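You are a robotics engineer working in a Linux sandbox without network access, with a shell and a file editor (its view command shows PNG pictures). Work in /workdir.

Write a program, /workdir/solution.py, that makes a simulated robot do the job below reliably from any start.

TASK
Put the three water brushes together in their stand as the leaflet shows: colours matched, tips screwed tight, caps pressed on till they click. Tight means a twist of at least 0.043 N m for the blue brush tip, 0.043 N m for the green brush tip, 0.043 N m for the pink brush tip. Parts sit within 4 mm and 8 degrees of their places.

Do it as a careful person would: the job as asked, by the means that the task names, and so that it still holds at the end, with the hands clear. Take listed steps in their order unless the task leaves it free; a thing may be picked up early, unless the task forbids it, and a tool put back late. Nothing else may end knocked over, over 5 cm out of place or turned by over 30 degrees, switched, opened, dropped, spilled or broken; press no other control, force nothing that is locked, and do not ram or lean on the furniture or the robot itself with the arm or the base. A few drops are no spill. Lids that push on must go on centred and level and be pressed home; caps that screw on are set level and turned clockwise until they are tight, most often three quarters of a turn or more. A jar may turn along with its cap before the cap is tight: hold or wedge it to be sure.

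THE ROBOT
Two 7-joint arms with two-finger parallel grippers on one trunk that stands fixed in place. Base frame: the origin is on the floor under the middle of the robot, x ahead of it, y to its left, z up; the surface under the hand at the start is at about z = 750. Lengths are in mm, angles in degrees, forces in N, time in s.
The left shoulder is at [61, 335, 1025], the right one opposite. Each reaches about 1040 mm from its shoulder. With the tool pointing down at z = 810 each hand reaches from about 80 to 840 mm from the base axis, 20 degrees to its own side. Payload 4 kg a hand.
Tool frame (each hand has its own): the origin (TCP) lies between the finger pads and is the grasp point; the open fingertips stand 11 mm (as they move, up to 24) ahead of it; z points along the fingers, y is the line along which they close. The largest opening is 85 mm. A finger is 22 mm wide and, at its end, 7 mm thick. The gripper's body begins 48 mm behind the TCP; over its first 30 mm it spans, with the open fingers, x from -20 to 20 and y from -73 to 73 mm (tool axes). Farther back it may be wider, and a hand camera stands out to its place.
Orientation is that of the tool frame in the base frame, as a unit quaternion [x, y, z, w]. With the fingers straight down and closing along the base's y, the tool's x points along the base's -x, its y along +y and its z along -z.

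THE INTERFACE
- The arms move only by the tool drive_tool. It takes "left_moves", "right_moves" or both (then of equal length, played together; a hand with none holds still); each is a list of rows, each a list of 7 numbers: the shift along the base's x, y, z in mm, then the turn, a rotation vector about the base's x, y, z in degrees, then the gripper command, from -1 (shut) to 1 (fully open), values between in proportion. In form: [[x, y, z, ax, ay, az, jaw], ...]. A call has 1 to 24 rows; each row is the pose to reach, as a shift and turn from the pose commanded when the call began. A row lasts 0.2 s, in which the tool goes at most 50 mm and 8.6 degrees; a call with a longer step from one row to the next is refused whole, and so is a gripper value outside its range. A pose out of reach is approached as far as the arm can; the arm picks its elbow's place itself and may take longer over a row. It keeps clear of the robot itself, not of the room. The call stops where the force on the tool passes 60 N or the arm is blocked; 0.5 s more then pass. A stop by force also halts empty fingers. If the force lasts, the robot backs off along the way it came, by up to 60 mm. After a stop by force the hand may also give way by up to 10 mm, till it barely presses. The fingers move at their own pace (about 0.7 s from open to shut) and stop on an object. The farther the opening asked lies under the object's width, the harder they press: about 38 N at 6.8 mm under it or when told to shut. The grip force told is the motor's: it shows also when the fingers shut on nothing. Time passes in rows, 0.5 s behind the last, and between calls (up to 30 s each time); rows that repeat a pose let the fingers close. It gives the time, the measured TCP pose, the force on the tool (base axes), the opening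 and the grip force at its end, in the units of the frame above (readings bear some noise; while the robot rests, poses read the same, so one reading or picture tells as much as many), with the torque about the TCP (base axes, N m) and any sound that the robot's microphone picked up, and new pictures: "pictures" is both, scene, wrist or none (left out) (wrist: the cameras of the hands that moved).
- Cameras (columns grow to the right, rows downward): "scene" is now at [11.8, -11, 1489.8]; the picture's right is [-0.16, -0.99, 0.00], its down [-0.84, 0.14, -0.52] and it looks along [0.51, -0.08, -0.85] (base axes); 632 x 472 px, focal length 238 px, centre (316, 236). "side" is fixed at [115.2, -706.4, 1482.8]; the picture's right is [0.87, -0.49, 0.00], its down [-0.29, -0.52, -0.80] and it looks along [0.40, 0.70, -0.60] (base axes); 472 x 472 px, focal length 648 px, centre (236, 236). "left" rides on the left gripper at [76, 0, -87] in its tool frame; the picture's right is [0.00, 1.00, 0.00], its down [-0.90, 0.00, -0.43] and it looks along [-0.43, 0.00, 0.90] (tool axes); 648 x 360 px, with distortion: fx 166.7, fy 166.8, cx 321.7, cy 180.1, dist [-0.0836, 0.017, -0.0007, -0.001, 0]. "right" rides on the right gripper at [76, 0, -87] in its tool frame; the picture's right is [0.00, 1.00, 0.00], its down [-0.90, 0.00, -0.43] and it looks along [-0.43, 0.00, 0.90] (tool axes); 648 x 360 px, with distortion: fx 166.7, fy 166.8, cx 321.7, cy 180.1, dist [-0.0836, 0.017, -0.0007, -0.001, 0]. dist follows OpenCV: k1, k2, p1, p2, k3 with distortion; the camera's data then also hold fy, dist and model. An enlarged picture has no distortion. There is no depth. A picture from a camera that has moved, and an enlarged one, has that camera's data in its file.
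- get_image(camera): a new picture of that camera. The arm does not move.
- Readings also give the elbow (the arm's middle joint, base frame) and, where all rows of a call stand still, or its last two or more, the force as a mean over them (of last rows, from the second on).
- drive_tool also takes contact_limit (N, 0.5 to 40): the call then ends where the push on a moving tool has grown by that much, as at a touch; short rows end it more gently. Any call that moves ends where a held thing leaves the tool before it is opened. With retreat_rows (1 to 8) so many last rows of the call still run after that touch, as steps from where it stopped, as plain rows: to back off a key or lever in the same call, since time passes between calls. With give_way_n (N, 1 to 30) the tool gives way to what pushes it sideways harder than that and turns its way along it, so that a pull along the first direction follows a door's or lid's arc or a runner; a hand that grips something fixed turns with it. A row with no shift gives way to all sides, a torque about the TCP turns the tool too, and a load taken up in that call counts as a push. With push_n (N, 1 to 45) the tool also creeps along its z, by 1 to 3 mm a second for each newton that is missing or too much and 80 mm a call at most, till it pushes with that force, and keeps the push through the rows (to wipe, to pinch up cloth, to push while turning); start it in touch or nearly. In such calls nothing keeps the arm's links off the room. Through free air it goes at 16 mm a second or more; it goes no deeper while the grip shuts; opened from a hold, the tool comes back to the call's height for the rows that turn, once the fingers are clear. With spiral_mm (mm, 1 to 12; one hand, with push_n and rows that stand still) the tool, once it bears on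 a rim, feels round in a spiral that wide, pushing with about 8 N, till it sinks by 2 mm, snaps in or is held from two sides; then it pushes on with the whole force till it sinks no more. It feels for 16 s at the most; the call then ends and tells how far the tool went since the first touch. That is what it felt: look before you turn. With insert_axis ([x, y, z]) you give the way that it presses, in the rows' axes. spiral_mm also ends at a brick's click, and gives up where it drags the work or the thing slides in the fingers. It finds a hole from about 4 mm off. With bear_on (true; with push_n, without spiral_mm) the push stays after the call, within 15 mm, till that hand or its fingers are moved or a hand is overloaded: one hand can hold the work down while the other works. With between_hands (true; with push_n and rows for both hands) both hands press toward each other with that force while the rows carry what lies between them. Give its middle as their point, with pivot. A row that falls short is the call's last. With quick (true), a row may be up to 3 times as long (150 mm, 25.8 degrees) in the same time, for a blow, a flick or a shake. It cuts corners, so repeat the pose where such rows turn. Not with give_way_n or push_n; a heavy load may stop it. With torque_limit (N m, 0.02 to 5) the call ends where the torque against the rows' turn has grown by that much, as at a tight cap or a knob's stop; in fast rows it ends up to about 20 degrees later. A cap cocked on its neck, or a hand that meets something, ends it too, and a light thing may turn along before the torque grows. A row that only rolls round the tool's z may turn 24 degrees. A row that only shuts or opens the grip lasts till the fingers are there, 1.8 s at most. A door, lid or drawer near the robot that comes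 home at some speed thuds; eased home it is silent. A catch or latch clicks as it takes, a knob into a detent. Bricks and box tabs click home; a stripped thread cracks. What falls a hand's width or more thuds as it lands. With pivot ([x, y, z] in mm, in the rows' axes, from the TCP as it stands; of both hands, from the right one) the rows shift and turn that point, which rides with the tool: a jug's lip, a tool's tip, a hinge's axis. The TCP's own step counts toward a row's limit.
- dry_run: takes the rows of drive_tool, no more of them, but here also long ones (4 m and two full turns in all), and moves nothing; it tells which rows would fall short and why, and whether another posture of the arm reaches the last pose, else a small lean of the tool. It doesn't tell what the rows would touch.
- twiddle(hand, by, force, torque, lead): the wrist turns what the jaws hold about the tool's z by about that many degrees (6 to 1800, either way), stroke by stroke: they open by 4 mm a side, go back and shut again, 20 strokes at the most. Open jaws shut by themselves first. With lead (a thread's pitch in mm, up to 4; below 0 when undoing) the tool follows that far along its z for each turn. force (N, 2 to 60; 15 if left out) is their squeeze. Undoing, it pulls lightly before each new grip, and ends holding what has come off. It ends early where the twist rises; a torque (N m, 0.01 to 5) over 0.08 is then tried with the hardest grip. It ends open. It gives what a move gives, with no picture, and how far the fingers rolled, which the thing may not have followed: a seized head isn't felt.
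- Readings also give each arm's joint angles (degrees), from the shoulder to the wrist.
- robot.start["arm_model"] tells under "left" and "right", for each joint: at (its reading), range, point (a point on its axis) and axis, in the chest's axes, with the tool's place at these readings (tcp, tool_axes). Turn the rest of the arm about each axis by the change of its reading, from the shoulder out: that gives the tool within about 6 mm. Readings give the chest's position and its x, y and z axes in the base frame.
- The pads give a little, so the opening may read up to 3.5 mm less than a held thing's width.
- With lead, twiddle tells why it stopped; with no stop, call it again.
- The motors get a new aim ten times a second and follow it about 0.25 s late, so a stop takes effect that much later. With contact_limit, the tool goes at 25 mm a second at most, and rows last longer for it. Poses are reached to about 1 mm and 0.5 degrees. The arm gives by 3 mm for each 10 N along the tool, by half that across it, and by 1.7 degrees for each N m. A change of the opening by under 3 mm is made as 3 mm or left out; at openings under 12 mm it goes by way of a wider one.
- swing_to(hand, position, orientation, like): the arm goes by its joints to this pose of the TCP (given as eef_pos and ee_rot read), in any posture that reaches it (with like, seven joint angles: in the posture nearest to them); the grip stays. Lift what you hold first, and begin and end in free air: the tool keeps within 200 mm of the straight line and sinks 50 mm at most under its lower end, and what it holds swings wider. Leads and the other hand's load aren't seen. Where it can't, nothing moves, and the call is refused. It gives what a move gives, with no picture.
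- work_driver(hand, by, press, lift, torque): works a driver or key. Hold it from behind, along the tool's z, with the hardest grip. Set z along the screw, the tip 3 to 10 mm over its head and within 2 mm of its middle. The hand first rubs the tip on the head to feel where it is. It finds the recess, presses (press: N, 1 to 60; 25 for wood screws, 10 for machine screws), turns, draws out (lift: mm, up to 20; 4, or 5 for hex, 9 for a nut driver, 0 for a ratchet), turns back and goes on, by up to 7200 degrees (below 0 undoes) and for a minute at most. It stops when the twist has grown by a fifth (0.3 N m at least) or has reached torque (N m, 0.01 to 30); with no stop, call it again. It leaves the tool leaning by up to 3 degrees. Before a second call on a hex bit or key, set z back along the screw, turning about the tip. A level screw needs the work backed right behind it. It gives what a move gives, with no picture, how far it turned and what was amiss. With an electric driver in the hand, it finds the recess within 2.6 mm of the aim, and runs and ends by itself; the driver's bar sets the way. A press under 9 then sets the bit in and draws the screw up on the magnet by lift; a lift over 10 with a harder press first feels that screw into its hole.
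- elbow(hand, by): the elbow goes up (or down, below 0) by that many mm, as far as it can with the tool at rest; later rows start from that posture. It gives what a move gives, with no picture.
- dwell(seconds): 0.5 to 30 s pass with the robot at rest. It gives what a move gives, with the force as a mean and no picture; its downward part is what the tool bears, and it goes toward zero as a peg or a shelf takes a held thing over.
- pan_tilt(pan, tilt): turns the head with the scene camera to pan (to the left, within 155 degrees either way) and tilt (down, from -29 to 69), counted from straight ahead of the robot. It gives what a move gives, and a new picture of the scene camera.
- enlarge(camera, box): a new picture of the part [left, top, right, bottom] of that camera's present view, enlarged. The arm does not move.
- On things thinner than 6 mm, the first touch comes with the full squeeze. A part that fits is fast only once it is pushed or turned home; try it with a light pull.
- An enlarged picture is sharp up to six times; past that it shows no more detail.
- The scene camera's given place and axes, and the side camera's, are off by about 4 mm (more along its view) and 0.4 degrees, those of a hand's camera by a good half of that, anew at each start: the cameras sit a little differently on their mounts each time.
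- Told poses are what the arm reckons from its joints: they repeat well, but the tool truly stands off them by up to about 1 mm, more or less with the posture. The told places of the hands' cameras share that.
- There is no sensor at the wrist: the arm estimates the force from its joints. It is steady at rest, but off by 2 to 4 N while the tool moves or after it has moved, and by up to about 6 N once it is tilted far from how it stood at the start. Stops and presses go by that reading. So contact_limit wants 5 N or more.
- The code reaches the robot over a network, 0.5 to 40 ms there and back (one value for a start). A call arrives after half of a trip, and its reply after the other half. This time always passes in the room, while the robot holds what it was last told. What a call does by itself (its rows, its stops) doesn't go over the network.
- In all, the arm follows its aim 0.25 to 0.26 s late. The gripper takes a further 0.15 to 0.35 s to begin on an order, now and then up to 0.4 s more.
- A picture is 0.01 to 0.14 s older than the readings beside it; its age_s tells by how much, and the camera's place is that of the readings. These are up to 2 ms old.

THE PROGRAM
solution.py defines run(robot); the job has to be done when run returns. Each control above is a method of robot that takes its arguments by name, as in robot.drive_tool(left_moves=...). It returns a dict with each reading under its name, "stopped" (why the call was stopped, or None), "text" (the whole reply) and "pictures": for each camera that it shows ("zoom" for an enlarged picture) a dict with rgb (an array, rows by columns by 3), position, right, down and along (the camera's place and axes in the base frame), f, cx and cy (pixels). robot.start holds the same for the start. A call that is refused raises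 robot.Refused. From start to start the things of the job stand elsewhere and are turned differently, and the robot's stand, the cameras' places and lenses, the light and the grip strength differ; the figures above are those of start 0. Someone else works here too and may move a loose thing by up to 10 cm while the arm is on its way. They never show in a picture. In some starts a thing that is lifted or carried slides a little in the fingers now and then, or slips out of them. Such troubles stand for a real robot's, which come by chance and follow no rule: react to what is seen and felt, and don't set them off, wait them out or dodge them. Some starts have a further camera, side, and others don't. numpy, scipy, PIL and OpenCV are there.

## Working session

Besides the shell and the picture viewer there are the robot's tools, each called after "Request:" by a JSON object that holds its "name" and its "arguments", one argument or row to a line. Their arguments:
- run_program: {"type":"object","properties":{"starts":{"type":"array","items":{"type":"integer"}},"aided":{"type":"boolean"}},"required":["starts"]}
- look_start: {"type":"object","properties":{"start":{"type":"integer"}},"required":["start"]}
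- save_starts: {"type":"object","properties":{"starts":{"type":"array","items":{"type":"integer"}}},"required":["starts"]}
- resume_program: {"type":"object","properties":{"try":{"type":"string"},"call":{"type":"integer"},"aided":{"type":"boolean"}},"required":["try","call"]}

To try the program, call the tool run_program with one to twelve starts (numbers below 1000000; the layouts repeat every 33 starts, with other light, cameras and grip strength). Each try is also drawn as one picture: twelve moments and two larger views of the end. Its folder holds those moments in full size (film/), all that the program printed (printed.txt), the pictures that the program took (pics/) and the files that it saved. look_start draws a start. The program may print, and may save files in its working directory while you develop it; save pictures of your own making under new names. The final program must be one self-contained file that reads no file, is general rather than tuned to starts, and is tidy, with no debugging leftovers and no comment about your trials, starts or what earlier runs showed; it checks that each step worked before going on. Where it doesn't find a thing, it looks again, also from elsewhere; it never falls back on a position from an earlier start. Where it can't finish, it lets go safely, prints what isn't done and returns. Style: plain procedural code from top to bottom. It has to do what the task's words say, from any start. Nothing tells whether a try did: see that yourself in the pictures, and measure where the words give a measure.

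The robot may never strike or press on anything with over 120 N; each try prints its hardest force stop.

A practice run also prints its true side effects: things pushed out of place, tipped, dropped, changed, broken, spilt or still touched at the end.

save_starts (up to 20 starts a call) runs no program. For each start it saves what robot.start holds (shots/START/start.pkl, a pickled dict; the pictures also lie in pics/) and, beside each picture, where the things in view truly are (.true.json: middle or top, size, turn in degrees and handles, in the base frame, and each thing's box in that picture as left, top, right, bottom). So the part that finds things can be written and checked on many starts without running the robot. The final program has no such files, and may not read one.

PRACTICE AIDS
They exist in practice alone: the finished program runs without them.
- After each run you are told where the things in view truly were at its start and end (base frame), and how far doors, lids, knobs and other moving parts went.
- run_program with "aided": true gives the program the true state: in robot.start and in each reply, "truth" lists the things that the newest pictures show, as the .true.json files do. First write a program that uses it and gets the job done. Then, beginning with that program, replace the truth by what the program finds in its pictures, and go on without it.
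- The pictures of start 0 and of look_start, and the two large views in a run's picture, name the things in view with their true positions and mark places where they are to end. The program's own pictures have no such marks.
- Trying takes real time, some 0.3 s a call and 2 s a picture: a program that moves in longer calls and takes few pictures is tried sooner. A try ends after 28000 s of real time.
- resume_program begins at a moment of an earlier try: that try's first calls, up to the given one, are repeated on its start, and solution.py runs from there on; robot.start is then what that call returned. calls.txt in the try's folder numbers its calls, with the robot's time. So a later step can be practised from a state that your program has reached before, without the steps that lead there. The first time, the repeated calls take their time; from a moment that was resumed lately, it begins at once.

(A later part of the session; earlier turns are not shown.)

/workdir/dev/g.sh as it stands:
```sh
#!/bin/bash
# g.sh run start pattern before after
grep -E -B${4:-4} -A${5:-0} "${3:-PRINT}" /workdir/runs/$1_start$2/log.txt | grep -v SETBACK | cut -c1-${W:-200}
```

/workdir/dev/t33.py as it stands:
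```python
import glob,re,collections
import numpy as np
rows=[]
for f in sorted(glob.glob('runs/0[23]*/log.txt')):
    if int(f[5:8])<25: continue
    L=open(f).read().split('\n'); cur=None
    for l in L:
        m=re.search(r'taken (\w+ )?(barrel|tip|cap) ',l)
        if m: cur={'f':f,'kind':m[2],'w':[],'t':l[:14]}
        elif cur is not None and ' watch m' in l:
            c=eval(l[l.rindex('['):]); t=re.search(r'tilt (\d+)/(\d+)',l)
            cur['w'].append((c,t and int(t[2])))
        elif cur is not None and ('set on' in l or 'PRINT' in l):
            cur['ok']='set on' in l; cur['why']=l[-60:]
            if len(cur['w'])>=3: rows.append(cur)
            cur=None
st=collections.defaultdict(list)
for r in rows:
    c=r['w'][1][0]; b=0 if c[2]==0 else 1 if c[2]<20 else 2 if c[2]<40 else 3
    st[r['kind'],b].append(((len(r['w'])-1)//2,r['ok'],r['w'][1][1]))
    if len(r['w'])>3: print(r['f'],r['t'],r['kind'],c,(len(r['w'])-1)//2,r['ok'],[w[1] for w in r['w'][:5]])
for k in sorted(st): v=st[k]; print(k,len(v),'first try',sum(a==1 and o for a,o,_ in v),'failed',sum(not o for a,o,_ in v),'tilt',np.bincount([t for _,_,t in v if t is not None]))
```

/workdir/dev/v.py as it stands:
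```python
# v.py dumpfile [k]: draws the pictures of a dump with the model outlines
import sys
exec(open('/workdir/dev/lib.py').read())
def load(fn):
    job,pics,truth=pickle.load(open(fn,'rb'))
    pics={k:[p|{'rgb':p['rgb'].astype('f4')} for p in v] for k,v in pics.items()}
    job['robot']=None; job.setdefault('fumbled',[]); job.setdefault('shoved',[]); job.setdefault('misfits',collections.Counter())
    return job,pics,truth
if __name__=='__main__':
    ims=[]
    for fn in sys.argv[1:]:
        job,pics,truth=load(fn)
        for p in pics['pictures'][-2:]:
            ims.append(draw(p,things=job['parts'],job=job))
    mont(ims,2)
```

Request:
{"name": "run_program", "arguments": {
  "starts": [66,67,68,69,70,71,72,73,74,75,78,82],
  "aided": true
}}

```text
start 66: the program ran to its end; ended at 976 s after 491 calls; force stops 0; side effects: none; picture: runs/037_start66/film.png
truly, at the start (base frame, mm): water brush stand middle [520.0, 0.0, 780.0], turned -90.0 degrees; blue brush barrel middle [395.0, -5.0, 770.0], turned 89.0 degrees; green brush barrel middle [445.0, -5.0, 770.0], turned 89.0 degrees; pink brush barrel middle [345.0, -5.0, 770.0], turned 89.0 degrees; blue brush tip middle [574.0, 183.0, 769.0], turned 48.0 degrees; water brush cap middle [516.0, -233.0, 771.0], turned -147.0 degrees; green brush tip middle [431.0, 80.0, 767.0], turned -176.0 degrees; water brush cap middle [567.0, -182.0, 771.0], turned 13.0 degrees; pink brush tip middle [576.0, 3.0, 767.0], turned -56.0 degrees; water brush cap middle [390.0, -152.0, 771.0], turned 24.0 degrees; water brush drawing board middle [565.0, 0.0, 762.0], turned -90.0 degrees; leaflet middle [722.0, 0.0, 895.0], turned -90.0 degrees
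truly, at the end (base frame, mm): water brush stand middle [520.0, 0.0, 780.0], turned -90.0 degrees; blue brush barrel middle [520.0, 65.0, 818.0], turned -93.0 degrees; green brush barrel middle [520.0, 0.0, 818.0], turned -92.0 degrees; pink brush barrel middle [520.0, -65.0, 818.0], turned 88.0 degrees; blue brush tip middle [520.0, 65.0, 879.0], turned 44.0 degrees; water brush cap middle [520.0, -65.0, 884.0], turned -149.0 degrees; green brush tip middle [520.0, 0.0, 881.0], turned -105.0 degrees; water brush cap middle [520.0, 0.0, 884.0], turned 176.0 degrees; pink brush tip middle [520.0, -65.0, 883.0], turned -94.0 degrees; water brush cap middle [520.0, 65.0, 884.0], turned -37.0 degrees
All three brushes are together.
robot time 976, cpu 55, calls 491

start 67: the program ran to its end; ended at 1085 s after 538 calls; force stops 0; side effects: none; picture: runs/037_start67/film.png
truly, at the start (base frame, mm): water brush stand middle [479.0, 103.0, 780.0], turned -77.0 degrees; blue brush barrel middle [345.0, 96.0, 770.0], turned 90.0 degrees; green brush barrel middle [395.0, 96.0, 770.0], turned 90.0 degrees; pink brush barrel middle [295.0, 96.0, 770.0], turned 90.0 degrees; blue brush tip middle [360.0, 331.0, 769.0], turned 146.0 degrees; water brush cap middle [404.0, -37.0, 771.0], turned -108.0 degrees; green brush tip middle [268.0, 139.0, 768.0], turned 90.0 degrees; water brush cap middle [363.0, -104.0, 771.0], turned -34.0 degrees; pink brush tip middle [524.0, 278.0, 768.0], turned -170.0 degrees; water brush cap middle [322.0, 15.0, 771.0], turned -80.0 degrees; leaflet middle [672.0, 100.0, 895.0], turned -90.0 degrees; water brush drawing board middle [515.0, 100.0, 762.0], turned -90.0 degrees
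truly, at the end (base frame, mm): water brush stand middle [479.0, 103.0, 780.0], turned -77.0 degrees; blue brush barrel middle [464.0, 166.0, 818.0], turned -78.0 degrees; green brush barrel middle [479.0, 103.0, 818.0], turned 102.0 degrees; pink brush barrel middle [494.0, 40.0, 818.0], turned 102.0 degrees; blue brush tip middle [464.0, 166.0, 879.0], turned 58.0 degrees; water brush cap middle [479.0, 103.0, 884.0], turned -166.0 degrees; green brush tip middle [479.0, 103.0, 881.0], turned 133.0 degrees; water brush cap middle [494.0, 40.0, 884.0], turned -137.0 degrees; pink brush tip middle [494.0, 40.0, 883.0], turned -79.0 degrees; water brush cap middle [464.0, 166.0, 884.0], turned -34.0 degrees
The tip of the green brush: no free way for the right arm.
All three brushes are together.
robot time 1085, cpu 68, calls 537

start 68: the program ran to its end; ended at 923 s after 465 calls; force stops 0; side effects: none; picture: runs/037_start68/film.png
truly, at the start (base frame, mm): water brush stand middle [439.0, 3.0, 780.0], turned 84.0 degrees; blue brush barrel middle [295.0, 46.0, 770.0], turned 90.0 degrees; green brush barrel middle [345.0, 46.0, 770.0], turned 90.0 degrees; pink brush barrel middle [245.0, 46.0, 770.0], turned 90.0 degrees; blue brush tip middle [245.0, 148.0, 769.0], turned -153.0 degrees; water brush cap middle [312.0, -99.0, 771.0], turned 174.0 degrees; green brush tip middle [285.0, 144.0, 767.0], turned 18.0 degrees; water brush cap middle [487.0, -149.0, 771.0], turned -42.0 degrees; pink brush tip middle [425.0, 190.0, 767.0], turned 38.0 degrees; water brush cap middle [362.0, -212.0, 759.0], turned 131.0 degrees; leaflet middle [622.0, 50.0, 895.0], turned -90.0 degrees; water brush drawing board middle [465.0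, 50.0, 762.0], turned -90.0 degrees
truly, at the end (base frame, mm): water brush stand middle [439.0, 3.0, 780.0], turned 84.0 degrees; blue brush barrel middle [432.0, -62.0, 818.0], turned -9.0 degrees; green brush barrel middle [439.0, 3.0, 818.0], turned -99.0 degrees; pink brush barrel middle [446.0, 68.0, 818.0], turned -98.0 degrees; blue brush tip middle [432.0, -62.0, 879.0], turned -113.0 degrees; water brush cap middle [432.0, -62.0, 884.0], turned -172.0 degrees; green brush tip middle [439.0, 3.0, 881.0], turned -143.0 degrees; water brush cap middle [439.0, 3.0, 884.0], turned -37.0 degrees; pink brush tip middle [446.0, 68.0, 883.0], turned 84.0 degrees; water brush cap middle [446.0, 68.0, 884.0], turned 111.0 degrees
All three brushes are together.
robot time 923, cpu 56, calls 462

start 69: the program ran to its end; ended at 1032 s after 547 calls; force stops 0; side effects: none; picture: runs/037_start69/film.png
truly, at the start (base frame, mm): water brush stand middle [450.0, 167.0, 780.0], turned 95.0 degrees; blue brush barrel middle [295.0, 146.0, 770.0], turned 91.0 degrees; green brush barrel middle [345.0, 146.0, 770.0], turned 91.0 degrees; pink brush barrel middle [245.0, 146.0, 770.0], turned 91.0 degrees; blue brush tip middle [449.0, 320.0, 769.0], turned 34.0 degrees; water brush cap middle [454.0, -25.0, 771.0], turned 98.0 degrees; green brush tip middle [373.0, 182.0, 767.0], turned -67.0 degrees; water brush cap middle [251.0, -29.0, 771.0], turned -20.0 degrees; pink brush tip middle [248.0, 257.0, 767.0], turned 134.0 degrees; water brush cap middle [547.0, -124.0, 759.0], turned -36.0 degrees; leaflet middle [622.0, 150.0, 895.0], turned -90.0 degrees; water brush drawing board middle [465.0, 150.0, 762.0], turned -90.0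 degrees
truly, at the end (base frame, mm): water brush stand middle [450.0, 167.0, 780.0], turned 95.0 degrees; blue brush barrel middle [456.0, 102.0, 818.0], turned 95.0 degrees; green brush barrel middle [449.0, 168.0, 818.0], turned -85.0 degrees; pink brush barrel middle [444.0, 232.0, 818.0], turned -88.0 degrees; blue brush tip middle [456.0, 102.0, 879.0], turned -132.0 degrees; water brush cap middle [449.0, 168.0, 884.0], turned 87.0 degrees; green brush tip middle [449.0, 168.0, 881.0], turned 49.0 degrees; water brush cap middle [456.0, 102.0, 884.0], turned -162.0 degrees; pink brush tip middle [444.0, 232.0, 883.0], turned 87.0 degrees; water brush cap middle [444.0, 232.0, 884.0], turned -78.0 degrees
The tip of the pink brush: the right hand did not get where it should: out of reach.
The tip of the pink brush: the right hand did not get where it should: out of reach.
All three brushes are together.
robot time 1032, cpu 68, calls 547

start 70: the program ran to its end; ended at 995 s after 486 calls; force stops 0; side effects: none; picture: runs/037_start70/film.png
truly, at the start (base frame, mm): water brush stand middle [470.0, 150.0, 780.0], turned -90.0 degrees; blue brush barrel middle [345.0, 146.0, 770.0], turned 89.0 degrees; green brush barrel middle [395.0, 146.0, 770.0], turned 89.0 degrees; pink brush barrel middle [295.0, 146.0, 770.0], turned 89.0 degrees; blue brush tip middle [554.0, 273.0, 769.0], turned -20.0 degrees; water brush cap middle [377.0, 67.0, 771.0], turned 36.0 degrees; green brush tip middle [235.0, 306.0, 756.0], turned -10.0 degrees; water brush cap middle [458.0, 11.0, 771.0], turned -112.0 degrees; pink brush tip middle [371.0, 242.0, 768.0], turned 142.0 degrees; water brush cap middle [314.0, 56.0, 771.0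], turned 53.0 degrees; water brush drawing board middle [515.0, 150.0, 762.0], turned -90.0 degrees; leaflet middle [672.0, 150.0, 895.0], turned -90.0 degrees
truly, at the end (base frame, mm): water brush stand middle [470.0, 150.0, 780.0], turned -90.0 degrees; blue brush barrel middle [470.0, 216.0, 818.0], turned -90.0 degrees; green brush barrel middle [470.0, 151.0, 818.0], turned -93.0 degrees; pink brush barrel middle [470.0, 85.0, 818.0], turned 89.0 degrees; blue brush tip middle [470.0, 216.0, 879.0], turned 96.0 degrees; water brush cap middle [470.0, 85.0, 884.0], turned -167.0 degrees; green brush tip middle [470.0, 151.0, 881.0], turned -108.0 degrees; water brush cap middle [470.0, 151.0, 884.0], turned 11.0 degrees; pink brush tip middle [470.0, 85.0, 883.0], turned -77.0 degrees; water brush cap middle [470.0, 216.0, 884.0], turned -33.0 degrees
The tip of the green brush: the fingers have no room at the green tip.
All three brushes are together.
robot time 995, cpu 66, calls 483

start 71: the program ran to its end; ended at 934 s after 461 calls; force stops 0; side effects: none; picture: runs/037_start71/film.png
truly, at the start (base frame, mm): water brush stand middle [419.0, 172.0, 780.0], turned 91.0 degrees; blue brush barrel middle [295.0, 196.0, 770.0], turned 89.0 degrees; green brush barrel middle [345.0, 196.0, 770.0], turned 89.0 degrees; pink brush barrel middle [245.0, 196.0, 770.0], turned 89.0 degrees; blue brush tip middle [208.0, 318.0, 769.0], turned -93.0 degrees; water brush cap middle [489.0, 218.0, 771.0], turned -156.0 degrees; green brush tip middle [260.0, 70.0, 768.0], turned -130.0 degrees; water brush cap middle [458.0, -25.0, 771.0], turned 92.0 degrees; pink brush tip middle [426.0, 415.0, 768.0], turned -179.0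 degrees; water brush cap middle [498.0, 80.0, 771.0], turned -28.0 degrees; leaflet middle [622.0, 200.0, 895.0], turned -90.0 degrees; water brush drawing board middle [465.0, 200.0, 762.0], turned -90.0 degrees
truly, at the end (base frame, mm): water brush stand middle [419.0, 172.0, 780.0], turned 91.0 degrees; blue brush barrel middle [420.0, 107.0, 818.0], turned -92.0 degrees; green brush barrel middle [419.0, 172.0, 818.0], turned 179.0 degrees; pink brush barrel middle [418.0, 238.0, 818.0], turned -90.0 degrees; blue brush tip middle [420.0, 107.0, 879.0], turned -29.0 degrees; water brush cap middle [419.0, 172.0, 884.0], turned 112.0 degrees; green brush tip middle [419.0, 172.0, 881.0], turned 42.0 degrees; water brush cap middle [418.0, 238.0, 884.0], turned 106.0 degrees; pink brush tip middle [418.0, 238.0, 883.0], turned 60.0 degrees; water brush cap middle [420.0, 107.0, 884.0], turned -141.0 degrees
The barrel of the green brush: no free way for the left arm.
All three brushes are together.
robot time 934, cpu 65, calls 461

start 72: the program ran to its end; ended at 991 s after 514 calls; force stops 0; side effects: none; picture: runs/037_start72/film.png
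truly, at the start (base frame, mm): water brush stand middle [470.0, 0.0, 780.0], turned -90.0 degrees; blue brush barrel middle [345.0, -4.0, 770.0], turned 89.0 degrees; green brush barrel middle [395.0, -4.0, 770.0], turned 89.0 degrees; pink brush barrel middle [295.0, -4.0, 770.0], turned 89.0 degrees; blue brush tip middle [375.0, 153.0, 769.0], turned 6.0 degrees; water brush cap middle [310.0, -102.0, 771.0], turned 67.0 degrees; green brush tip middle [347.0, -103.0, 767.0], turned -89.0 degrees; water brush cap middle [537.0, -152.0, 771.0], turned -62.0 degrees; pink brush tip middle [268.0, 122.0, 767.0], turned 164.0 degrees; water brush cap middle [400.0, -122.0, 771.0], turned -114.0 degrees; leaflet middle [672.0, 0.0, 895.0], turned -90.0 degrees; water brush drawing board middle [515.0, 0.0, 762.0], turned -90.0 degrees
truly, at the end (base frame, mm): water brush stand middle [470.0, 0.0, 780.0], turned -90.0 degrees; blue brush barrel middle [470.0, 65.0, 818.0], turned -93.0 degrees; green brush barrel middle [470.0, 0.0, 818.0], turned 87.0 degrees; pink brush barrel middle [470.0, -65.0, 818.0], turned 90.0 degrees; blue brush tip middle [470.0, 65.0, 879.0], turned 81.0 degrees; water brush cap middle [470.0, 65.0, 884.0], turned -43.0 degrees; green brush tip middle [470.0, 0.0, 881.0], turned -62.0 degrees; water brush cap middle [470.0, -65.0, 884.0], turned -150.0 degrees; pink brush tip middle [470.0, -65.0, 883.0], turned -76.0 degrees; water brush cap middle [470.0, 0.0, 884.0], turned 178.0 degrees
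The tip of the blue brush: the fingers missed the blue tip.
The tip of the blue brush: the blue tip is not where it was seen.
All three brushes are together.
robot time 991, cpu 70, calls 514

start 73: the program ran to its end; ended at 877 s after 429 calls; force stops 0; side effects: none; picture: runs/037_start73/film.png
truly, at the start (base frame, mm): water brush stand middle [520.0, 100.0, 780.0], turned -90.0 degrees; blue brush barrel middle [395.0, 95.0, 770.0], turned 89.0 degrees; green brush barrel middle [445.0, 95.0, 770.0], turned 89.0 degrees; pink brush barrel middle [345.0, 95.0, 770.0], turned 89.0 degrees; blue brush tip middle [306.0, 68.0, 769.0], turned -150.0 degrees; water brush cap middle [371.0, 11.0, 771.0], turned -47.0 degrees; green brush tip middle [342.0, 174.0, 768.0], turned 157.0 degrees; water brush cap middle [561.0, -118.0, 771.0], turned -14.0 degrees; pink brush tip middle [386.0, 173.0, 768.0], turned -94.0 degrees; water brush cap middle [351.0, -45.0, 771.0], turned -143.0 degrees; water brush drawing board middle [565.0, 100.0, 762.0], turned -90.0 degrees; leaflet middle [722.0, 100.0, 895.0], turned -90.0 degrees
truly, at the end (base frame, mm): water brush stand middle [520.0, 100.0, 780.0], turned -90.0 degrees; blue brush barrel middle [520.0, 165.0, 818.0], turned -93.0 degrees; green brush barrel middle [520.0, 100.0, 818.0], turned -92.0 degrees; pink brush barrel middle [520.0, 35.0, 818.0], turned 90.0 degrees; blue brush tip middle [520.0, 165.0, 879.0], turned 57.0 degrees; water brush cap middle [520.0, 100.0, 884.0], turned -2.0 degrees; green brush tip middle [520.0, 100.0, 881.0], turned 141.0 degrees; water brush cap middle [520.0, 35.0, 884.0], turned -171.0 degrees; pink brush tip middle [520.0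, 35.0, 883.0], turned 60.0 degrees; water brush cap middle [520.0, 165.0, 884.0], turned -15.0 degrees
All three brushes are together.
robot time 877, cpu 46, calls 429

start 74: the program ran to its end; ended at 1079 s after 553 calls; force stops 0; side effects: none; picture: runs/037_start74/film.png
truly, at the start (base frame, mm): water brush stand middle [470.0, 200.0, 780.0], turned -90.0 degrees; blue brush barrel middle [345.0, 195.0, 770.0], turned 89.0 degrees; green brush barrel middle [395.0, 195.0, 770.0], turned 89.0 degrees; pink brush barrel middle [295.0, 195.0, 770.0], turned 89.0 degrees; blue brush tip middle [428.0, 333.0, 769.0], turned -9.0 degrees; water brush cap middle [551.0, 105.0, 771.0], turned 150.0 degrees; green brush tip middle [377.0, 390.0, 768.0], turned -103.0 degrees; water brush cap middle [355.0, 117.0, 771.0], turned -89.0 degrees; pink brush tip middle [472.0, 443.0, 755.0], turned 136.0 degrees; water brush cap middle [258.0, 235.0, 771.0], turned 16.0 degrees; water brush drawing board middle [515.0, 200.0, 762.0], turned -90.0 degrees; leaflet middle [672.0, 200.0, 895.0], turned -90.0 degrees
truly, at the end (base frame, mm): water brush stand middle [448.0, 135.0, 780.0], turned -90.0 degrees; blue brush barrel middle [448.0, 200.0, 818.0], turned -91.0 degrees; green brush barrel middle [448.0, 135.0, 818.0], turned -91.0 degrees; pink brush barrel middle [448.0, 70.0, 818.0], turned 89.0 degrees; blue brush tip middle [448.0, 200.0, 879.0], turned 76.0 degrees; water brush cap middle [448.0, 135.0, 884.0], turned 140.0 degrees; green brush tip middle [448.0, 135.0, 881.0], turned 162.0 degrees; water brush cap middle [448.0, 200.0, 884.0], turned -41.0 degrees; pink brush tip middle [448.0, 70.0, 883.0], turned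 -74.0 degrees; water brush cap middle [448.0, 70.0, 884.0], turned 165.0 degrees
The tip of the green brush: the fingers have no room at the green tip.
The tip of the green brush: the fingers have no room at the green tip.
All three brushes are together.
robot time 1078, cpu 85, calls 553

start 75: the program ran to its end; ended at 962 s after 475 calls; force stops 0; side effects: none; picture: runs/037_start75/film.png
truly, at the start (base frame, mm): water brush stand middle [488.0, 88.0, 780.0], turned -70.0 degrees; blue brush barrel middle [345.0, 96.0, 770.0], turned 90.0 degrees; green brush barrel middle [395.0, 96.0, 770.0], turned 90.0 degrees; pink brush barrel middle [295.0, 96.0, 770.0], turned 90.0 degrees; blue brush tip middle [541.0, 230.0, 769.0], turned 20.0 degrees; water brush cap middle [339.0, 21.0, 771.0], turned 36.0 degrees; green brush tip middle [327.0, -24.0, 768.0], turned 150.0 degrees; water brush cap middle [425.0, 234.0, 771.0], turned 128.0 degrees; pink brush tip middle [305.0, 249.0, 768.0], turned -46.0 degrees; water brush cap middle [345.0, -129.0, 771.0], turned 129.0 degrees; leaflet middle [672.0, 100.0, 895.0], turned -90.0 degrees; water brush drawing board middle [515.0, 100.0, 762.0], turned -90.0 degrees
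truly, at the end (base frame, mm): water brush stand middle [498.0, 117.0, 780.0], turned -70.0 degrees; blue brush barrel middle [476.0, 178.0, 818.0], turned 19.0 degrees; green brush barrel middle [498.0, 117.0, 818.0], turned 108.0 degrees; pink brush barrel middle [520.0, 56.0, 818.0], turned 107.0 degrees; blue brush tip middle [476.0, 178.0, 879.0], turned 80.0 degrees; water brush cap middle [476.0, 178.0, 884.0], turned -51.0 degrees; green brush tip middle [498.0, 117.0, 881.0], turned -72.0 degrees; water brush cap middle [498.0, 117.0, 884.0], turned -33.0 degrees; pink brush tip middle [520.0, 56.0, 883.0], turned -102.0 degrees; water brush cap middle [520.0, 56.0, 884.0], turned -171.0 degrees
The barrel of the green brush: the stand has been moved.
All three brushes are together.
robot time 962, cpu 55, calls 475

start 78: the program ran to its end; ended at 964 s after 471 calls; force stops 0; side effects: none; picture: runs/037_start78/film.png
truly, at the start (base frame, mm): water brush stand middle [470.0, 0.0, 780.0], turned -90.0 degrees; blue brush barrel middle [345.0, -4.0, 770.0], turned 89.0 degrees; green brush barrel middle [395.0, -4.0, 770.0], turned 89.0 degrees; pink brush barrel middle [295.0, -4.0, 770.0], turned 89.0 degrees; blue brush tip middle [361.0, 137.0, 769.0], turned 97.0 degrees; water brush cap middle [312.0, -170.0, 771.0], turned 61.0 degrees; green brush tip middle [276.0, -89.0, 767.0], turned 119.0 degrees; water brush cap middle [473.0, -153.0, 771.0], turned 132.0 degrees; pink brush tip middle [537.0, 242.0, 755.0], turned 50.0 degrees; water brush cap middle [267.0, -207.0, 771.0], turned -96.0 degrees; leaflet middle [672.0, 0.0, 895.0], turned -90.0 degrees; water brush drawing board middle [515.0, 0.0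, 762.0], turned -90.0 degrees
truly, at the end (base frame, mm): water brush stand middle [470.0, 0.0, 780.0], turned -90.0 degrees; blue brush barrel middle [470.0, 65.0, 818.0], turned -92.0 degrees; green brush barrel middle [470.0, 0.0, 818.0], turned 88.0 degrees; pink brush barrel middle [470.0, -65.0, 818.0], turned 89.0 degrees; blue brush tip middle [470.0, 65.0, 879.0], turned 74.0 degrees; water brush cap middle [470.0, 65.0, 884.0], turned 45.0 degrees; green brush tip middle [470.0, 0.0, 881.0], turned -78.0 degrees; water brush cap middle [470.0, 0.0, 884.0], turned 106.0 degrees; pink brush tip middle [470.0, -65.0, 883.0], turned -119.0 degrees; water brush cap middle [470.0, -65.0, 884.0], turned 136.0 degrees
All three brushes are together.
robot time 964, cpu 58, calls 471

start 82: the program ran to its end; ended at 967 s after 501 calls; force stops 0; side effects: none; picture: runs/037_start82/film.png
truly, at the start (base frame, mm): water brush stand middle [470.0, 150.0, 780.0], turned -90.0 degrees; blue brush barrel middle [345.0, 145.0, 770.0], turned 89.0 degrees; green brush barrel middle [395.0, 145.0, 770.0], turned 89.0 degrees; pink brush barrel middle [295.0, 145.0, 770.0], turned 89.0 degrees; blue brush tip middle [383.0, 262.0, 769.0], turned -9.0 degrees; water brush cap middle [438.0, 12.0, 771.0], turned -78.0 degrees; green brush tip middle [405.0, 307.0, 767.0], turned 150.0 degrees; water brush cap middle [372.0, 26.0, 771.0], turned -31.0 degrees; pink brush tip middle [448.0, 297.0, 767.0], turned -90.0 degrees; water brush cap middle [513.0, 18.0, 771.0], turned 59.0 degrees; leaflet middle [672.0, 150.0, 895.0], turned -90.0 degrees; water brush drawing board middle [515.0, 150.0, 762.0], turned -90.0 degrees
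truly, at the end (base frame, mm): water brush stand middle [470.0, 150.0, 780.0], turned -90.0 degrees; blue brush barrel middle [470.0, 215.0, 818.0], turned -92.0 degrees; green brush barrel middle [470.0, 150.0, 818.0], turned -90.0 degrees; pink brush barrel middle [470.0, 85.0, 818.0], turned -1.0 degrees; blue brush tip middle [470.0, 215.0, 879.0], turned 88.0 degrees; water brush cap middle [470.0, 215.0, 884.0], turned -30.0 degrees; green brush tip middle [470.0, 150.0, 881.0], turned -166.0 degrees; water brush cap middle [470.0, 85.0, 884.0], turned -173.0 degrees; pink brush tip middle [470.0, 85.0, 883.0], turned -99.0 degrees; water brush cap middle [470.0, 150.0, 884.0], turned 102.0 degrees
The cap of the green brush: the fingers missed the cap.
The cap of the green brush: the cap is not where it was seen.
All three brushes are together.
robot time 967, cpu 72, calls 501
```

```bash
cd /workdir; for s in 67 69 71; do echo "== $s"; W=210 dev/g.sh 037 $s "PRINT The" 5 3; done
```

```text
== 67
 436.2 c239   find stand True ('0.61', 'err[-2.4 -0.1 -0.1] tilt 0/0')
 455.4 c246   stand stays False err[-2.4 -0.1 -0.1] tilt 0/0
 455.4 c247   find stand False ('0.61', 'err[-2.4 -0.1 -0.1] tilt 0/0')
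 472.9 c256   find stand True ('0.61', 'err[-2.4  0.  -0.1] tilt 0/0')
 481.1 c258  PRINT The tip of the green brush: no free way for the right arm.
 489.3 c262     drive_tool  stopped in row 18 (right hand): touch  [361.5, 78.8, 789.8] [-1.3, -0.5, 0.6] 13.0
 495.8 c264  laid aside
 509.3 c270  examine green tip 0.86 err[-0.8 -1.7  0.8] tilt 104/102
== 69
 522.5 c246  examine pink tip 0.83 err[ 0.4 -0.   0.5] tilt 99/101
 522.5 c246  plan pink tip right t30 r-8 f1 s9 b3.0 o13 172
 534.6 c253   second look pink tip 0.86 err[ 0.1 -0.4  0.5] tilt 100/101 [-0.2 -0.2  0. ]
 534.6 c253   revised t30 r0 f1 s9 b6.0 o13
 540.1 c255  PRINT The tip of the pink brush: the right hand did not get where it should: out of reach.
 557.0 c263  examine pink tip 0.83 err[0.4 0.1 1.4] tilt 97/101
 557.0 c263  plan pink tip right t10 r0 f-1 s9 b5.0 o13 160
 574.9 c270   second look pink tip 0.87 err[ 1.3 -1.4  0.2] tilt 97/101 [ 0.7 -1.3  0.2]
--
 616.6 c316     drive_tool  stopped in row 8 (right hand): touch  [424.4, 226.1, 877.2] [-5.1, 1.4, 4.3] 12.8
 618.8 c319   watch m 0.75 0.81 off [-1.2  0.5  4.4] grip [ 2.7 -0.2 21.9] [-9.5  0.2 -3. ] err[ 0.2 -0.3  0.4] tilt 1/1 | tgt err[-0.6  0.1  0.5] tilt 1/0 scene [-0.1 -1.2 -0.4] [69, 114, 37, 17, 82, 79]
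 619.9 c323   watch m 0.76 0.82 off [ 1.5  1.1 10.7] grip [ 2.7 -0.2 22.3] [-9.6  0.2 -2.9] err[ 0.4  0.  -0.5] tilt 0/1 | tgt err[ 0.1 -0.2  0.3] tilt 0/0 scene [-0.5 -1.5 -0.5] [67, 110, 38, 6, 86, 90]
 623.3 c328   watch m 0.75 0.80 off [-1.3  1.5  4.3] grip [ 2.8 -0.4 21.8] [-9.5  0.1 -3. ] err[-0.2 -0.2  0.1] tilt 1/1 | tgt err[-0.2 -0.8  0.4] tilt 1/1 scene [ 0.1 -1.2 -0.3] [62, 116, 37, 14, 82, 76]
 624.4 c329  PRINT The tip of the pink brush: the right hand did not get where it should: out of reach.
 638.4 c336     drive_tool  stopped in row 18 (right hand): touch  [332.5, 283.3, 789.2] [-2.2, -0.6, 0.8] 12.4
 645.3 c338  laid aside
 658.4 c344  examine pink tip 0.79 err[-1.3  0.3  0.5] tilt 102/101
== 71
  46.0 c34   plan green barrel left t20 r0 f1 s60 b5.0 o8 160
  55.1 c40    second look green barrel 0.82 err[-0.9  0.5 -0.1] tilt 90/90 [0.1 1.3 0.4]
  55.1 c40    revised t20 r0 f1 s60 b6.0 o8
  63.6 c46   taken green barrel w 16.0 f 17.0 [-54.3   0.   42. ] [ 9.4  0.  -3.4]
  63.6 c46   PRINT The barrel of the green brush: no free way for the left arm.
  71.5 c50      drive_tool  stopped in row 18 (left hand): touch  [339.3, 340.3, 790.8] [1.0, -0.7, 0.9] 16.0
  78.4 c52   laid aside
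  82.8 c55   examine blue barrel 0.73 err[-1.1 -0.2  0.1] tilt 90/90
```

```bash
cd /workdir && for s in 70 74 72 82; do echo "== $s"; W=170 dev/g.sh 037 $s "PRINT The" 4 3; done; grep -c witness runs/037*/log.txt; grep -h "witness False" runs/037*/log.txt; python3 dev/t33.py | grep -E "037|^\("
```

```text
== 70
 528.3 c240  examine green tip 0.84 err[-0.5  0.3  1.2] tilt 102/91
 528.3 c240  plan green tip left t50 r-8 f-1 s7 b4.5 o13 204
 547.3 c246   second look green tip 0.87 err[ 0.6 -0.3  1.4] tilt 91/91 [ 1.4 -0.8  0. ]
 547.3 c246  PRINT The tip of the green brush: the fingers have no room at the green tip.
 555.2 c251  examine green tip 0.79 err[-0.1  0.4  1.5] tilt 90/91
 555.2 c251  plan green tip NONE
 555.2 c251  plan green tip right t-15 r-5 f1 s1 b2.5 o13 117
== 74
 458.9 c245  examine green tip 0.81 err[-0.2 -1.1 -0.4] tilt 104/102
 458.9 c245  plan green tip right t30 r8 f1 s12 b3.0 o13 155
 483.2 c253   second look green tip 0.84 err[ 0.4 -0.2 -0.8] tilt 103/102 [ 0.9  1.3 -0.9]
 483.2 c253  PRINT The tip of the green brush: the fingers have no room at the green tip.
 496.9 c261  examine green tip 0.82 err[-0.2  0.1 -0.4] tilt 106/102
 496.9 c261  plan green tip right t30 r8 f1 s12 b3.0 o8 164
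 511.1 c268   second look green tip 0.84 err[ 0.4  0.1 -1. ] tilt 103/102 [0.8 0.  0.4]
 511.1 c268  PRINT The tip of the green brush: the fingers have no room at the green tip.
 526.7 c276  examine pink tip 0.83 err[ 0.4  0.1 -0.1] tilt 102/101
 526.7 c276  plan pink tip NONE
 526.7 c276  plan pink tip left t-15 r17 f1 s-4 b3.0 o13 114
== 72
 420.9 c230  plan blue tip left t0 r0 f-1 s9 b5.0 o13 120
 428.3 c234   second look blue tip 0.88 err[-1.1  1.3 -0.8] tilt 90/91 [-0.7  0.5 -0.2]
 428.3 c234   revised t0 r0 f-1 s9 b5.0 o13
 434.3 c238  PRINT The tip of the blue brush: the fingers missed the blue tip.
 440.4 c244  PRINT The tip of the blue brush: the blue tip is not where it was seen.
 447.9 c250  examine pink tip 0.79 err[-1.4  0.2 -0.5] tilt 101/101
 447.9 c250  plan pink tip right t30 r0 f1 s9 b6.0 o13 126
 464.9 c258   second look pink tip 0.82 err[-0.3 -0.4 -0.2] tilt 101/101 [ 1.1 -0.8 -0.6]
== 82
 706.9 c311  plan cap right t30 r0 f-1 s32 b8.0 o13 112
 729.5 c319   second look cap 0.80 err[-1.2  0.8  0.4] tilt 88/90 [-0.9 -0.9  0.3]
 729.5 c319   revised t30 r0 f-1 s32 b8.0 o13
 735.8 c323  PRINT The cap of the green brush: the fingers missed the cap.
 744.2 c329  PRINT The cap of the green brush: the cap is not where it was seen.
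 750.7 c334  examine cap 0.77 err[-1.9  0.2  0.5] tilt 89/90
 750.7 c334  plan cap left t30 r0 f1 s32 b8.0 o13 93
 767.5 c342   second look cap 0.81 err[-0.4 -0.4  0.2] tilt 90/90 [ 1.5 -0.6 -0.4]
runs/037_start66/log.txt:1
runs/037_start67/log.txt:3
runs/037_start68/log.txt:4
runs/037_start69/log.txt:2
runs/037_start70/log.txt:0
runs/037_start71/log.txt:1
runs/037_start72/log.txt:0
runs/037_start73/log.txt:0
runs/037_start74/log.txt:2
runs/037_start75/log.txt:1
runs/037_start78/log.txt:3
runs/037_start82/log.txt:2
runs/037_start66/log.txt  420.9 c221  t tip [62, 70, 34, 63] 4 True [2, 3, 0, 1, 1]
runs/037_start67/log.txt   60.2 c45   t barrel [99, 127, 84, 244] 2 True [2, 0, 0, 0, 0]
runs/037_start67/log.txt  959.4 c439  t cap [178, 44, 85, 47] 2 True [1, 1, 1, 1, 0]
runs/037_start68/log.txt   71.2 c47   t barrel [107, 114, 99, 256] 2 True [0, 0, 0, 0, 0]
runs/037_start69/log.txt  583.9 c276  t tip [67, 106, 39, 10] 5 False [3, 2, 1, 1, 0]
('barrel', 0) 18 first try 10 failed 6 tilt [8 6 4]
('barrel', 3) 109 first try 105 failed 0 tilt [89 20]
('cap', 0) 25 first try 24 failed 1 tilt [11  9  1  1  0  1  0  2]
('cap', 1) 2 first try 2 failed 0 tilt [0 1 1]
('cap', 2) 1 first try 1 failed 0 tilt [0 0 0 1]
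('cap', 3) 100 first try 98 failed 0 tilt [78 18  3  1]
('tip', 0) 11 first try 11 failed 0 tilt [4 5 1 1]
('tip', 1) 2 first try 2 failed 0 tilt [0 1 0 1]
('tip', 2) 70 first try 68 failed 1 tilt [35 32  2  1]
('tip', 3) 39 first try 39 failed 0 tilt [25 14]
```

```bash
cd /workdir && echo == 67; awk '$1>405 && $1<485' runs/037_start67/log.txt | cut -c1-200; echo == 69; awk '$1>575 && $1<626' runs/037_start69/log.txt | cut -c1-230; echo == 66;  awk '$1>415 && $1<470' runs/037_start66/log.txt | cut -c1-230
```

```text
== 67
 408.8 c224  taken green tip w 12.2 f 17.7 [-4.9 -0.  24.7] [ 9.4  0.  -3.4]
 418.8 c229   stand stays False err[-0.4  1.7  2.2] tilt 0/0
 418.8 c230   find stand False ('0.60', 'err[-0.4  1.7  2.2] tilt 0/0')
 436.2 c239   find stand True ('0.61', 'err[-2.4 -0.1 -0.1] tilt 0/0')
 455.4 c246   stand stays False err[-2.4 -0.1 -0.1] tilt 0/0
 455.4 c247   find stand False ('0.61', 'err[-2.4 -0.1 -0.1] tilt 0/0')
 472.9 c256   find stand True ('0.61', 'err[-2.4  0.  -0.1] tilt 0/0')
 481.1 c258  set_on SETBACK no free way for the right arm
 481.1 c258  PRINT The tip of the green brush: no free way for the right arm.
== 69
 583.9 c276  taken pink tip w 12.8 f 18.2 [ 2.7  0.  24.1] [-9.4 -0.  -3.4]
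 594.8 c283   watch m 0.69 0.77 off [-51.7  38.3  61. ] grip [ 2.6  0.1 23.1] [-9.5  0.1 -3.2] err[ 0.4  0.  -0.5] tilt 2/3 | tgt err[-0.7  0.1  0.1] tilt 0/0 scene [-0.9 -1.4 -0.6] [51, 73, 42, 57]
 597.8 c287   watch m 0.64 0.79 off [-2.1 -0.6 11.1] grip [ 2.2  0.  22.8] [-9.5  0.1 -3.1] err[ 0.3  0.1 -0.5] tilt 1/2 | tgt err[ 0.5  0.2 -0. ] tilt 1/0 scene [ 0.1 -1.2 -0.2] [67, 106, 39, 10]
 599.2 c289     drive_tool  stopped in row 7 (right hand): touch  [425.5, 225.3, 876.2] [-4.0, 1.2, 3.0] 12.8
 601.2 c291   watch m 0.64 0.78 off [ 0.4 -0.2  3.2] grip [ 2.7  0.  22.7] [-9.5  0.2 -3. ] err[ 0.1 -0.3 -0.2] tilt 0/1 | tgt err[0.2 0.3 0.1] tilt 1/0 scene [-0.2 -1.1 -0.4] [66, 110, 37, 10]
 605.8 c293   witness True [  0.6 180.3 214.5]
 605.8 c296   watch m 0.76 0.82 off [-0.   0.6 10.8] grip [ 2.9 -0.1 22.1] [-9.6  0.2 -2.9] err[-0.5 -0.1 -0.4] tilt 1/1 | tgt err[ 0.2 -0.   0.3] tilt 0/0 scene [-0.3 -1.2 -0.3] [67, 108, 38, 10, 85, 93]
 607.1 c298     drive_tool  stopped in row 8 (right hand): touch  [425.5, 225.9, 876.8] [-4.2, 1.0, 5.4] 12.8
 609.1 c301   watch m 0.75 0.82 off [-0.2  0.3  4. ] grip [ 2.7 -0.3 21.9] [-9.6  0.2 -2.9] err[-0.5 -0.2 -0.1] tilt 0/0 | tgt err[-0.5  0.1  0.4] tilt 0/0 scene [-0.1 -1.3 -0.4] [62, 115, 38, 12, 81, 76]
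 610.4 c305   watch m 0.74 0.81 off [ 0.5  1.  10.3] grip [ 3.1 -0.1 21.9] [-9.6  0.3 -2.8] err[-0.2  0.2  0. ] tilt 0/1 | tgt err[0.3 0.  0.3] tilt 0/0 scene [-0.3 -1.3 -0.3] [65, 111, 37, 11, 84, 91]
 611.7 c307     drive_tool  stopped in row 8 (right hand): touch  [428.2, 225.6, 876.8] [-4.8, 1.9, 2.5] 12.8
 614.0 c310   watch m 0.69 0.81 off [2.  0.3 3.9] grip [ 2.9 -0.1 21.5] [-9.6  0.3 -2.8] err[-0.3  0.5 -0. ] tilt 0/1 | tgt err[-0.5  0.   0.6] tilt 0/0 scene [ 0.  -1.2 -0.3] [64, 116, 38, 12, 83, 69]
 615.1 c314   watch m 0.76 0.83 off [ 0.5  0.  10.3] grip [ 2.5 -0.2 21.6] [-9.6  0.2 -2.9] err[-0.1  0.2  0.3] tilt 0/1 | tgt err[0.3 0.  0.5] tilt 0/0 scene [-0.1 -1.2 -0.4] [67, 109, 38, 14, 85, 92]
 616.6 c316     drive_tool  stopped in row 8 (right hand): touch  [424.4, 226.1, 877.2] [-5.1, 1.4, 4.3] 12.8
 618.8 c319   watch m 0.75 0.81 off [-1.2  0.5  4.4] grip [ 2.7 -0.2 21.9] [-9.5  0.2 -3. ] err[ 0.2 -0.3  0.4] tilt 1/1 | tgt err[-0.6  0.1  0.5] tilt 1/0 scene [-0.1 -1.2 -0.4] [69, 114, 37, 17, 82, 79]
 619.9 c323   watch m 0.76 0.82 off [ 1.5  1.1 10.7] grip [ 2.7 -0.2 22.3] [-9.6  0.2 -2.9] err[ 0.4  0.  -0.5] tilt 0/1 | tgt err[ 0.1 -0.2  0.3] tilt 0/0 scene [-0.5 -1.5 -0.5] [67, 110, 38, 6, 86, 90]
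 623.3 c328   watch m 0.75 0.80 off [-1.3  1.5  4.3] grip [ 2.8 -0.4 21.8] [-9.5  0.1 -3. ] err[-0.2 -0.2  0.1] tilt 1/1 | tgt err[-0.2 -0.8  0.4] tilt 1/1 scene [ 0.1 -1.2 -0.3] [62, 116, 37, 14, 82, 76]
 624.4 c329  set_on SETBACK the right hand did not get where it should: out of reach
 624.4 c329  PRINT The tip of the pink brush: the right hand did not get where it should: out of reach.
== 66
 420.9 c221  taken blue tip w 12.9 f 20.0 [-8.7  0.  23.5] [ 9.8  0.  -1.8]
 430.1 c228   watch m 0.74 0.75 off [-46.3  46.9  61.8] grip [-7.8 -0.9 23.8] [ 9.9  0.2 -1.5] err[0.5 0.9 2.8] tilt 2/2 | tgt err[ 2.7  1.4 -0. ] tilt 1/0 scene [-0.2 -1.4 -0.6] [68, 4, 37, 74]
 433.1 c232   watch m 0.75 0.70 off [-0.   0.  11.5] grip [-7.7 -1.2 23.6] [ 9.9  0.1 -1.1] err[1.8 1.1 3.3] tilt 2/3 | tgt err[ 3.   1.7 -0.1] tilt 1/0 scene [-0.2 -1.1 -0.1] [62, 70, 34, 63]
 434.4 c234     drive_tool  stopped in row 4 (left hand): touch  [528.6, 89.1, 880.7] [0.6, 1.3, 0.2] 12.6
 435.8 c236   watch m 0.70 0.66 off [-0.5 -0.1  7.5] grip [-7.5 -1.5 23.7] [ 9.9  0.2 -1.1] err[1.9 1.9 3.2] tilt 1/0 | tgt err[ 3.2  1.8 -0.3] tilt 2/0 scene [ 0.1 -0.9  0.1] [63, 67, 35, 57]
 445.1 c239   witness True [-180.2   -0.9  213.9]
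 445.1 c242   watch m 0.74 0.64 off [-1.   0.4  9.9] grip [-8.4 -1.5 24.6] [ 9.9  0.2 -1. ] err[1.3 1.2 1.9] tilt 1/1 | tgt err[3.4 1.1 0.1] tilt 2/0 scene [ 0.7 -1.8  0.6] [58, 62, 0, 0, 66, 104]
 446.4 c244     drive_tool  stopped in row 6 (left hand): touch  [530.2, 88.6, 880.2] [1.1, 0.0, 0.2] 11.8
 448.0 c247   watch m 0.73 0.60 off [-0.8 -0.2  3.9] grip [-9.3 -1.2 25.4] [ 9.9  0.1 -1. ] err[ 1.1 -0.1  1.1] tilt 1/1 | tgt err[3.3 0.1 1.2] tilt 3/0 scene [ 1.5 -2.7  1.1] [61, 59, 0, 0, 65, 97]
 449.0 c251   watch m 0.77 0.59 off [-0.2 -0.2  9.9] grip [-9.4 -1.2 25.6] [ 9.9  0.1 -1. ] err[ 0.8 -0.1  0.8] tilt 0/0 | tgt err[3.2 0.1 2. ] tilt 4/0 scene [ 2.1 -2.6  1.6] [60, 61, 0, 0, 66, 116]
 450.2 c253     drive_tool  stopped in row 8 (left hand): touch  [533.5, 89.0, 880.4] [2.0, -0.2, 1.3] 11.8
 452.3 c256   watch m 0.69 0.69 off [ 6.1 -0.4  2.7] grip [-9.2 -1.  25.7] [ 9.9  0.  -1.1] err[1.3 0.2 1.2] tilt 1/1 | tgt err[0.7 0.4 2.5] tilt 2/0 scene [-0.1 -2.2 -0.1] [60, 45, 0, 0, 58, 115]
 453.5 c260   watch m 0.76 0.74 off [ 1.3  0.8 11.2] grip [-8.9 -1.2 25.5] [ 9.9  0.1 -1. ] err[1.  0.3 1.6] tilt 1/1 | tgt err[ 0.5 -0.2  2.3] tilt 1/0 scene [-0.7 -2.8 -0.7] [59, 66, 0, 0, 68, 121]
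 457.0 c265   watch m 0.71 0.73 off [-3.1 -0.2 -3. ] grip [-10.1  -1.   26.4] [10.   0.1 -0.9] err[ 0.2 -0.7  0.3] tilt 0/1 | tgt err[ 2.5 -0.3  3.4] tilt 1/1 scene [ 0.6 -2.9  0.4] [65, 50, 0, 0, 63, 75]
 468.2 c269  set on blue
```

```bash
cd /workdir && ls runs/037_start67/*stand.pkl; python3 dev/v.py runs/037_start67/*stand.pkl
```

```text
runs/037_start67/0229_stand.pkl
runs/037_start67/0246_stand.pkl
```

View /workdir/dev/o.png

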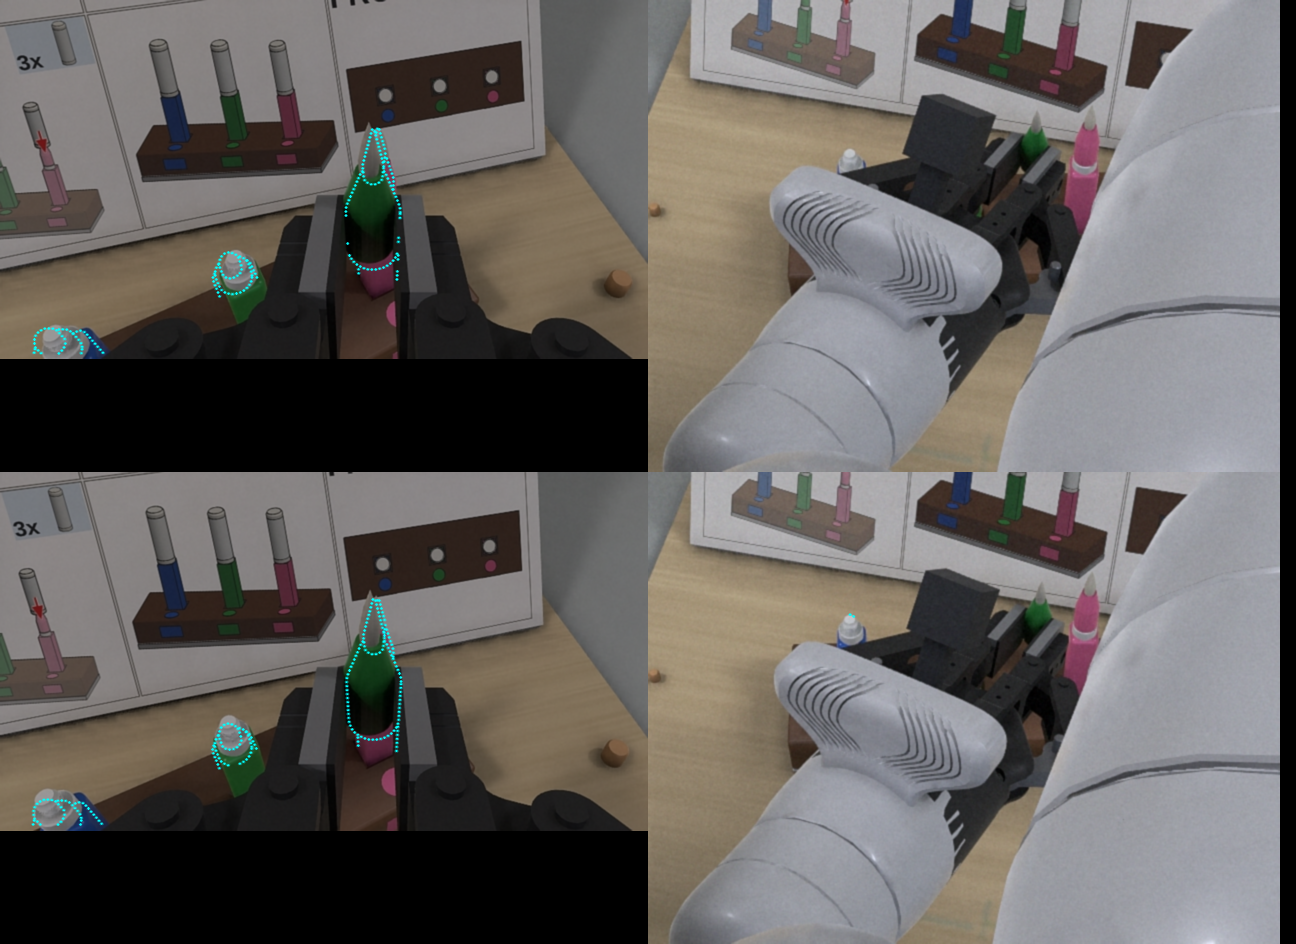

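```bash
cd /workdir && cp dev/o.png dev/o1.png; python3 dev/v.py runs/037_start69/0296_watch.pkl runs/037_start69/0301_watch.pkl runs/037_start66/0232_watch.pkl; cp dev/o.png dev/o2.png; cp dev/o1.png dev/o.png; awk '$1>300 && $1<425' runs/037_start66/log.txt | grep -E "blue|barrel" | cut -c1-200;  grep -E "check (blue|green|pink) \['....'\]" runs/037_start66/log.txt;  awk '$1>460 && $1<500' runs/037_start66/log.txt | cut -c1-200
```

```text
 408.8 c211  examine blue tip 0.81 err[1.4 0.9 0.7] tilt 89/91
 408.8 c211  plan blue tip left t10 r0 f1 s9 b4.0 o13 95
 412.0 c215   second look blue tip 0.86 err[ 2.3 -0.1  1.5] tilt 91/91 [ 0.8 -0.7  0.1]
 420.9 c221  taken blue tip w 12.9 f 20.0 [-8.7  0.  23.5] [ 9.8  0.  -1.8]
 122.6 c84    check green ['0.85'] err[ 1.4 -1.4  0.4] tilt 0/0
 165.2 c117   check blue ['0.86'] err[ 0.9 -0.7  0.3] tilt 0/0
 217.4 c152   check pink ['0.82'] err[ 0.3  1.3 -0.2] tilt 0/0
 468.2 c269  set on blue
 474.9 c277   check blue ['0.83', '0.79'] err[-1.9  0.3  3.2] tilt 1/0
 480.1 c280  twiddle 950.0 6 None [519.1, 65.5, 891.4] 20.7
```

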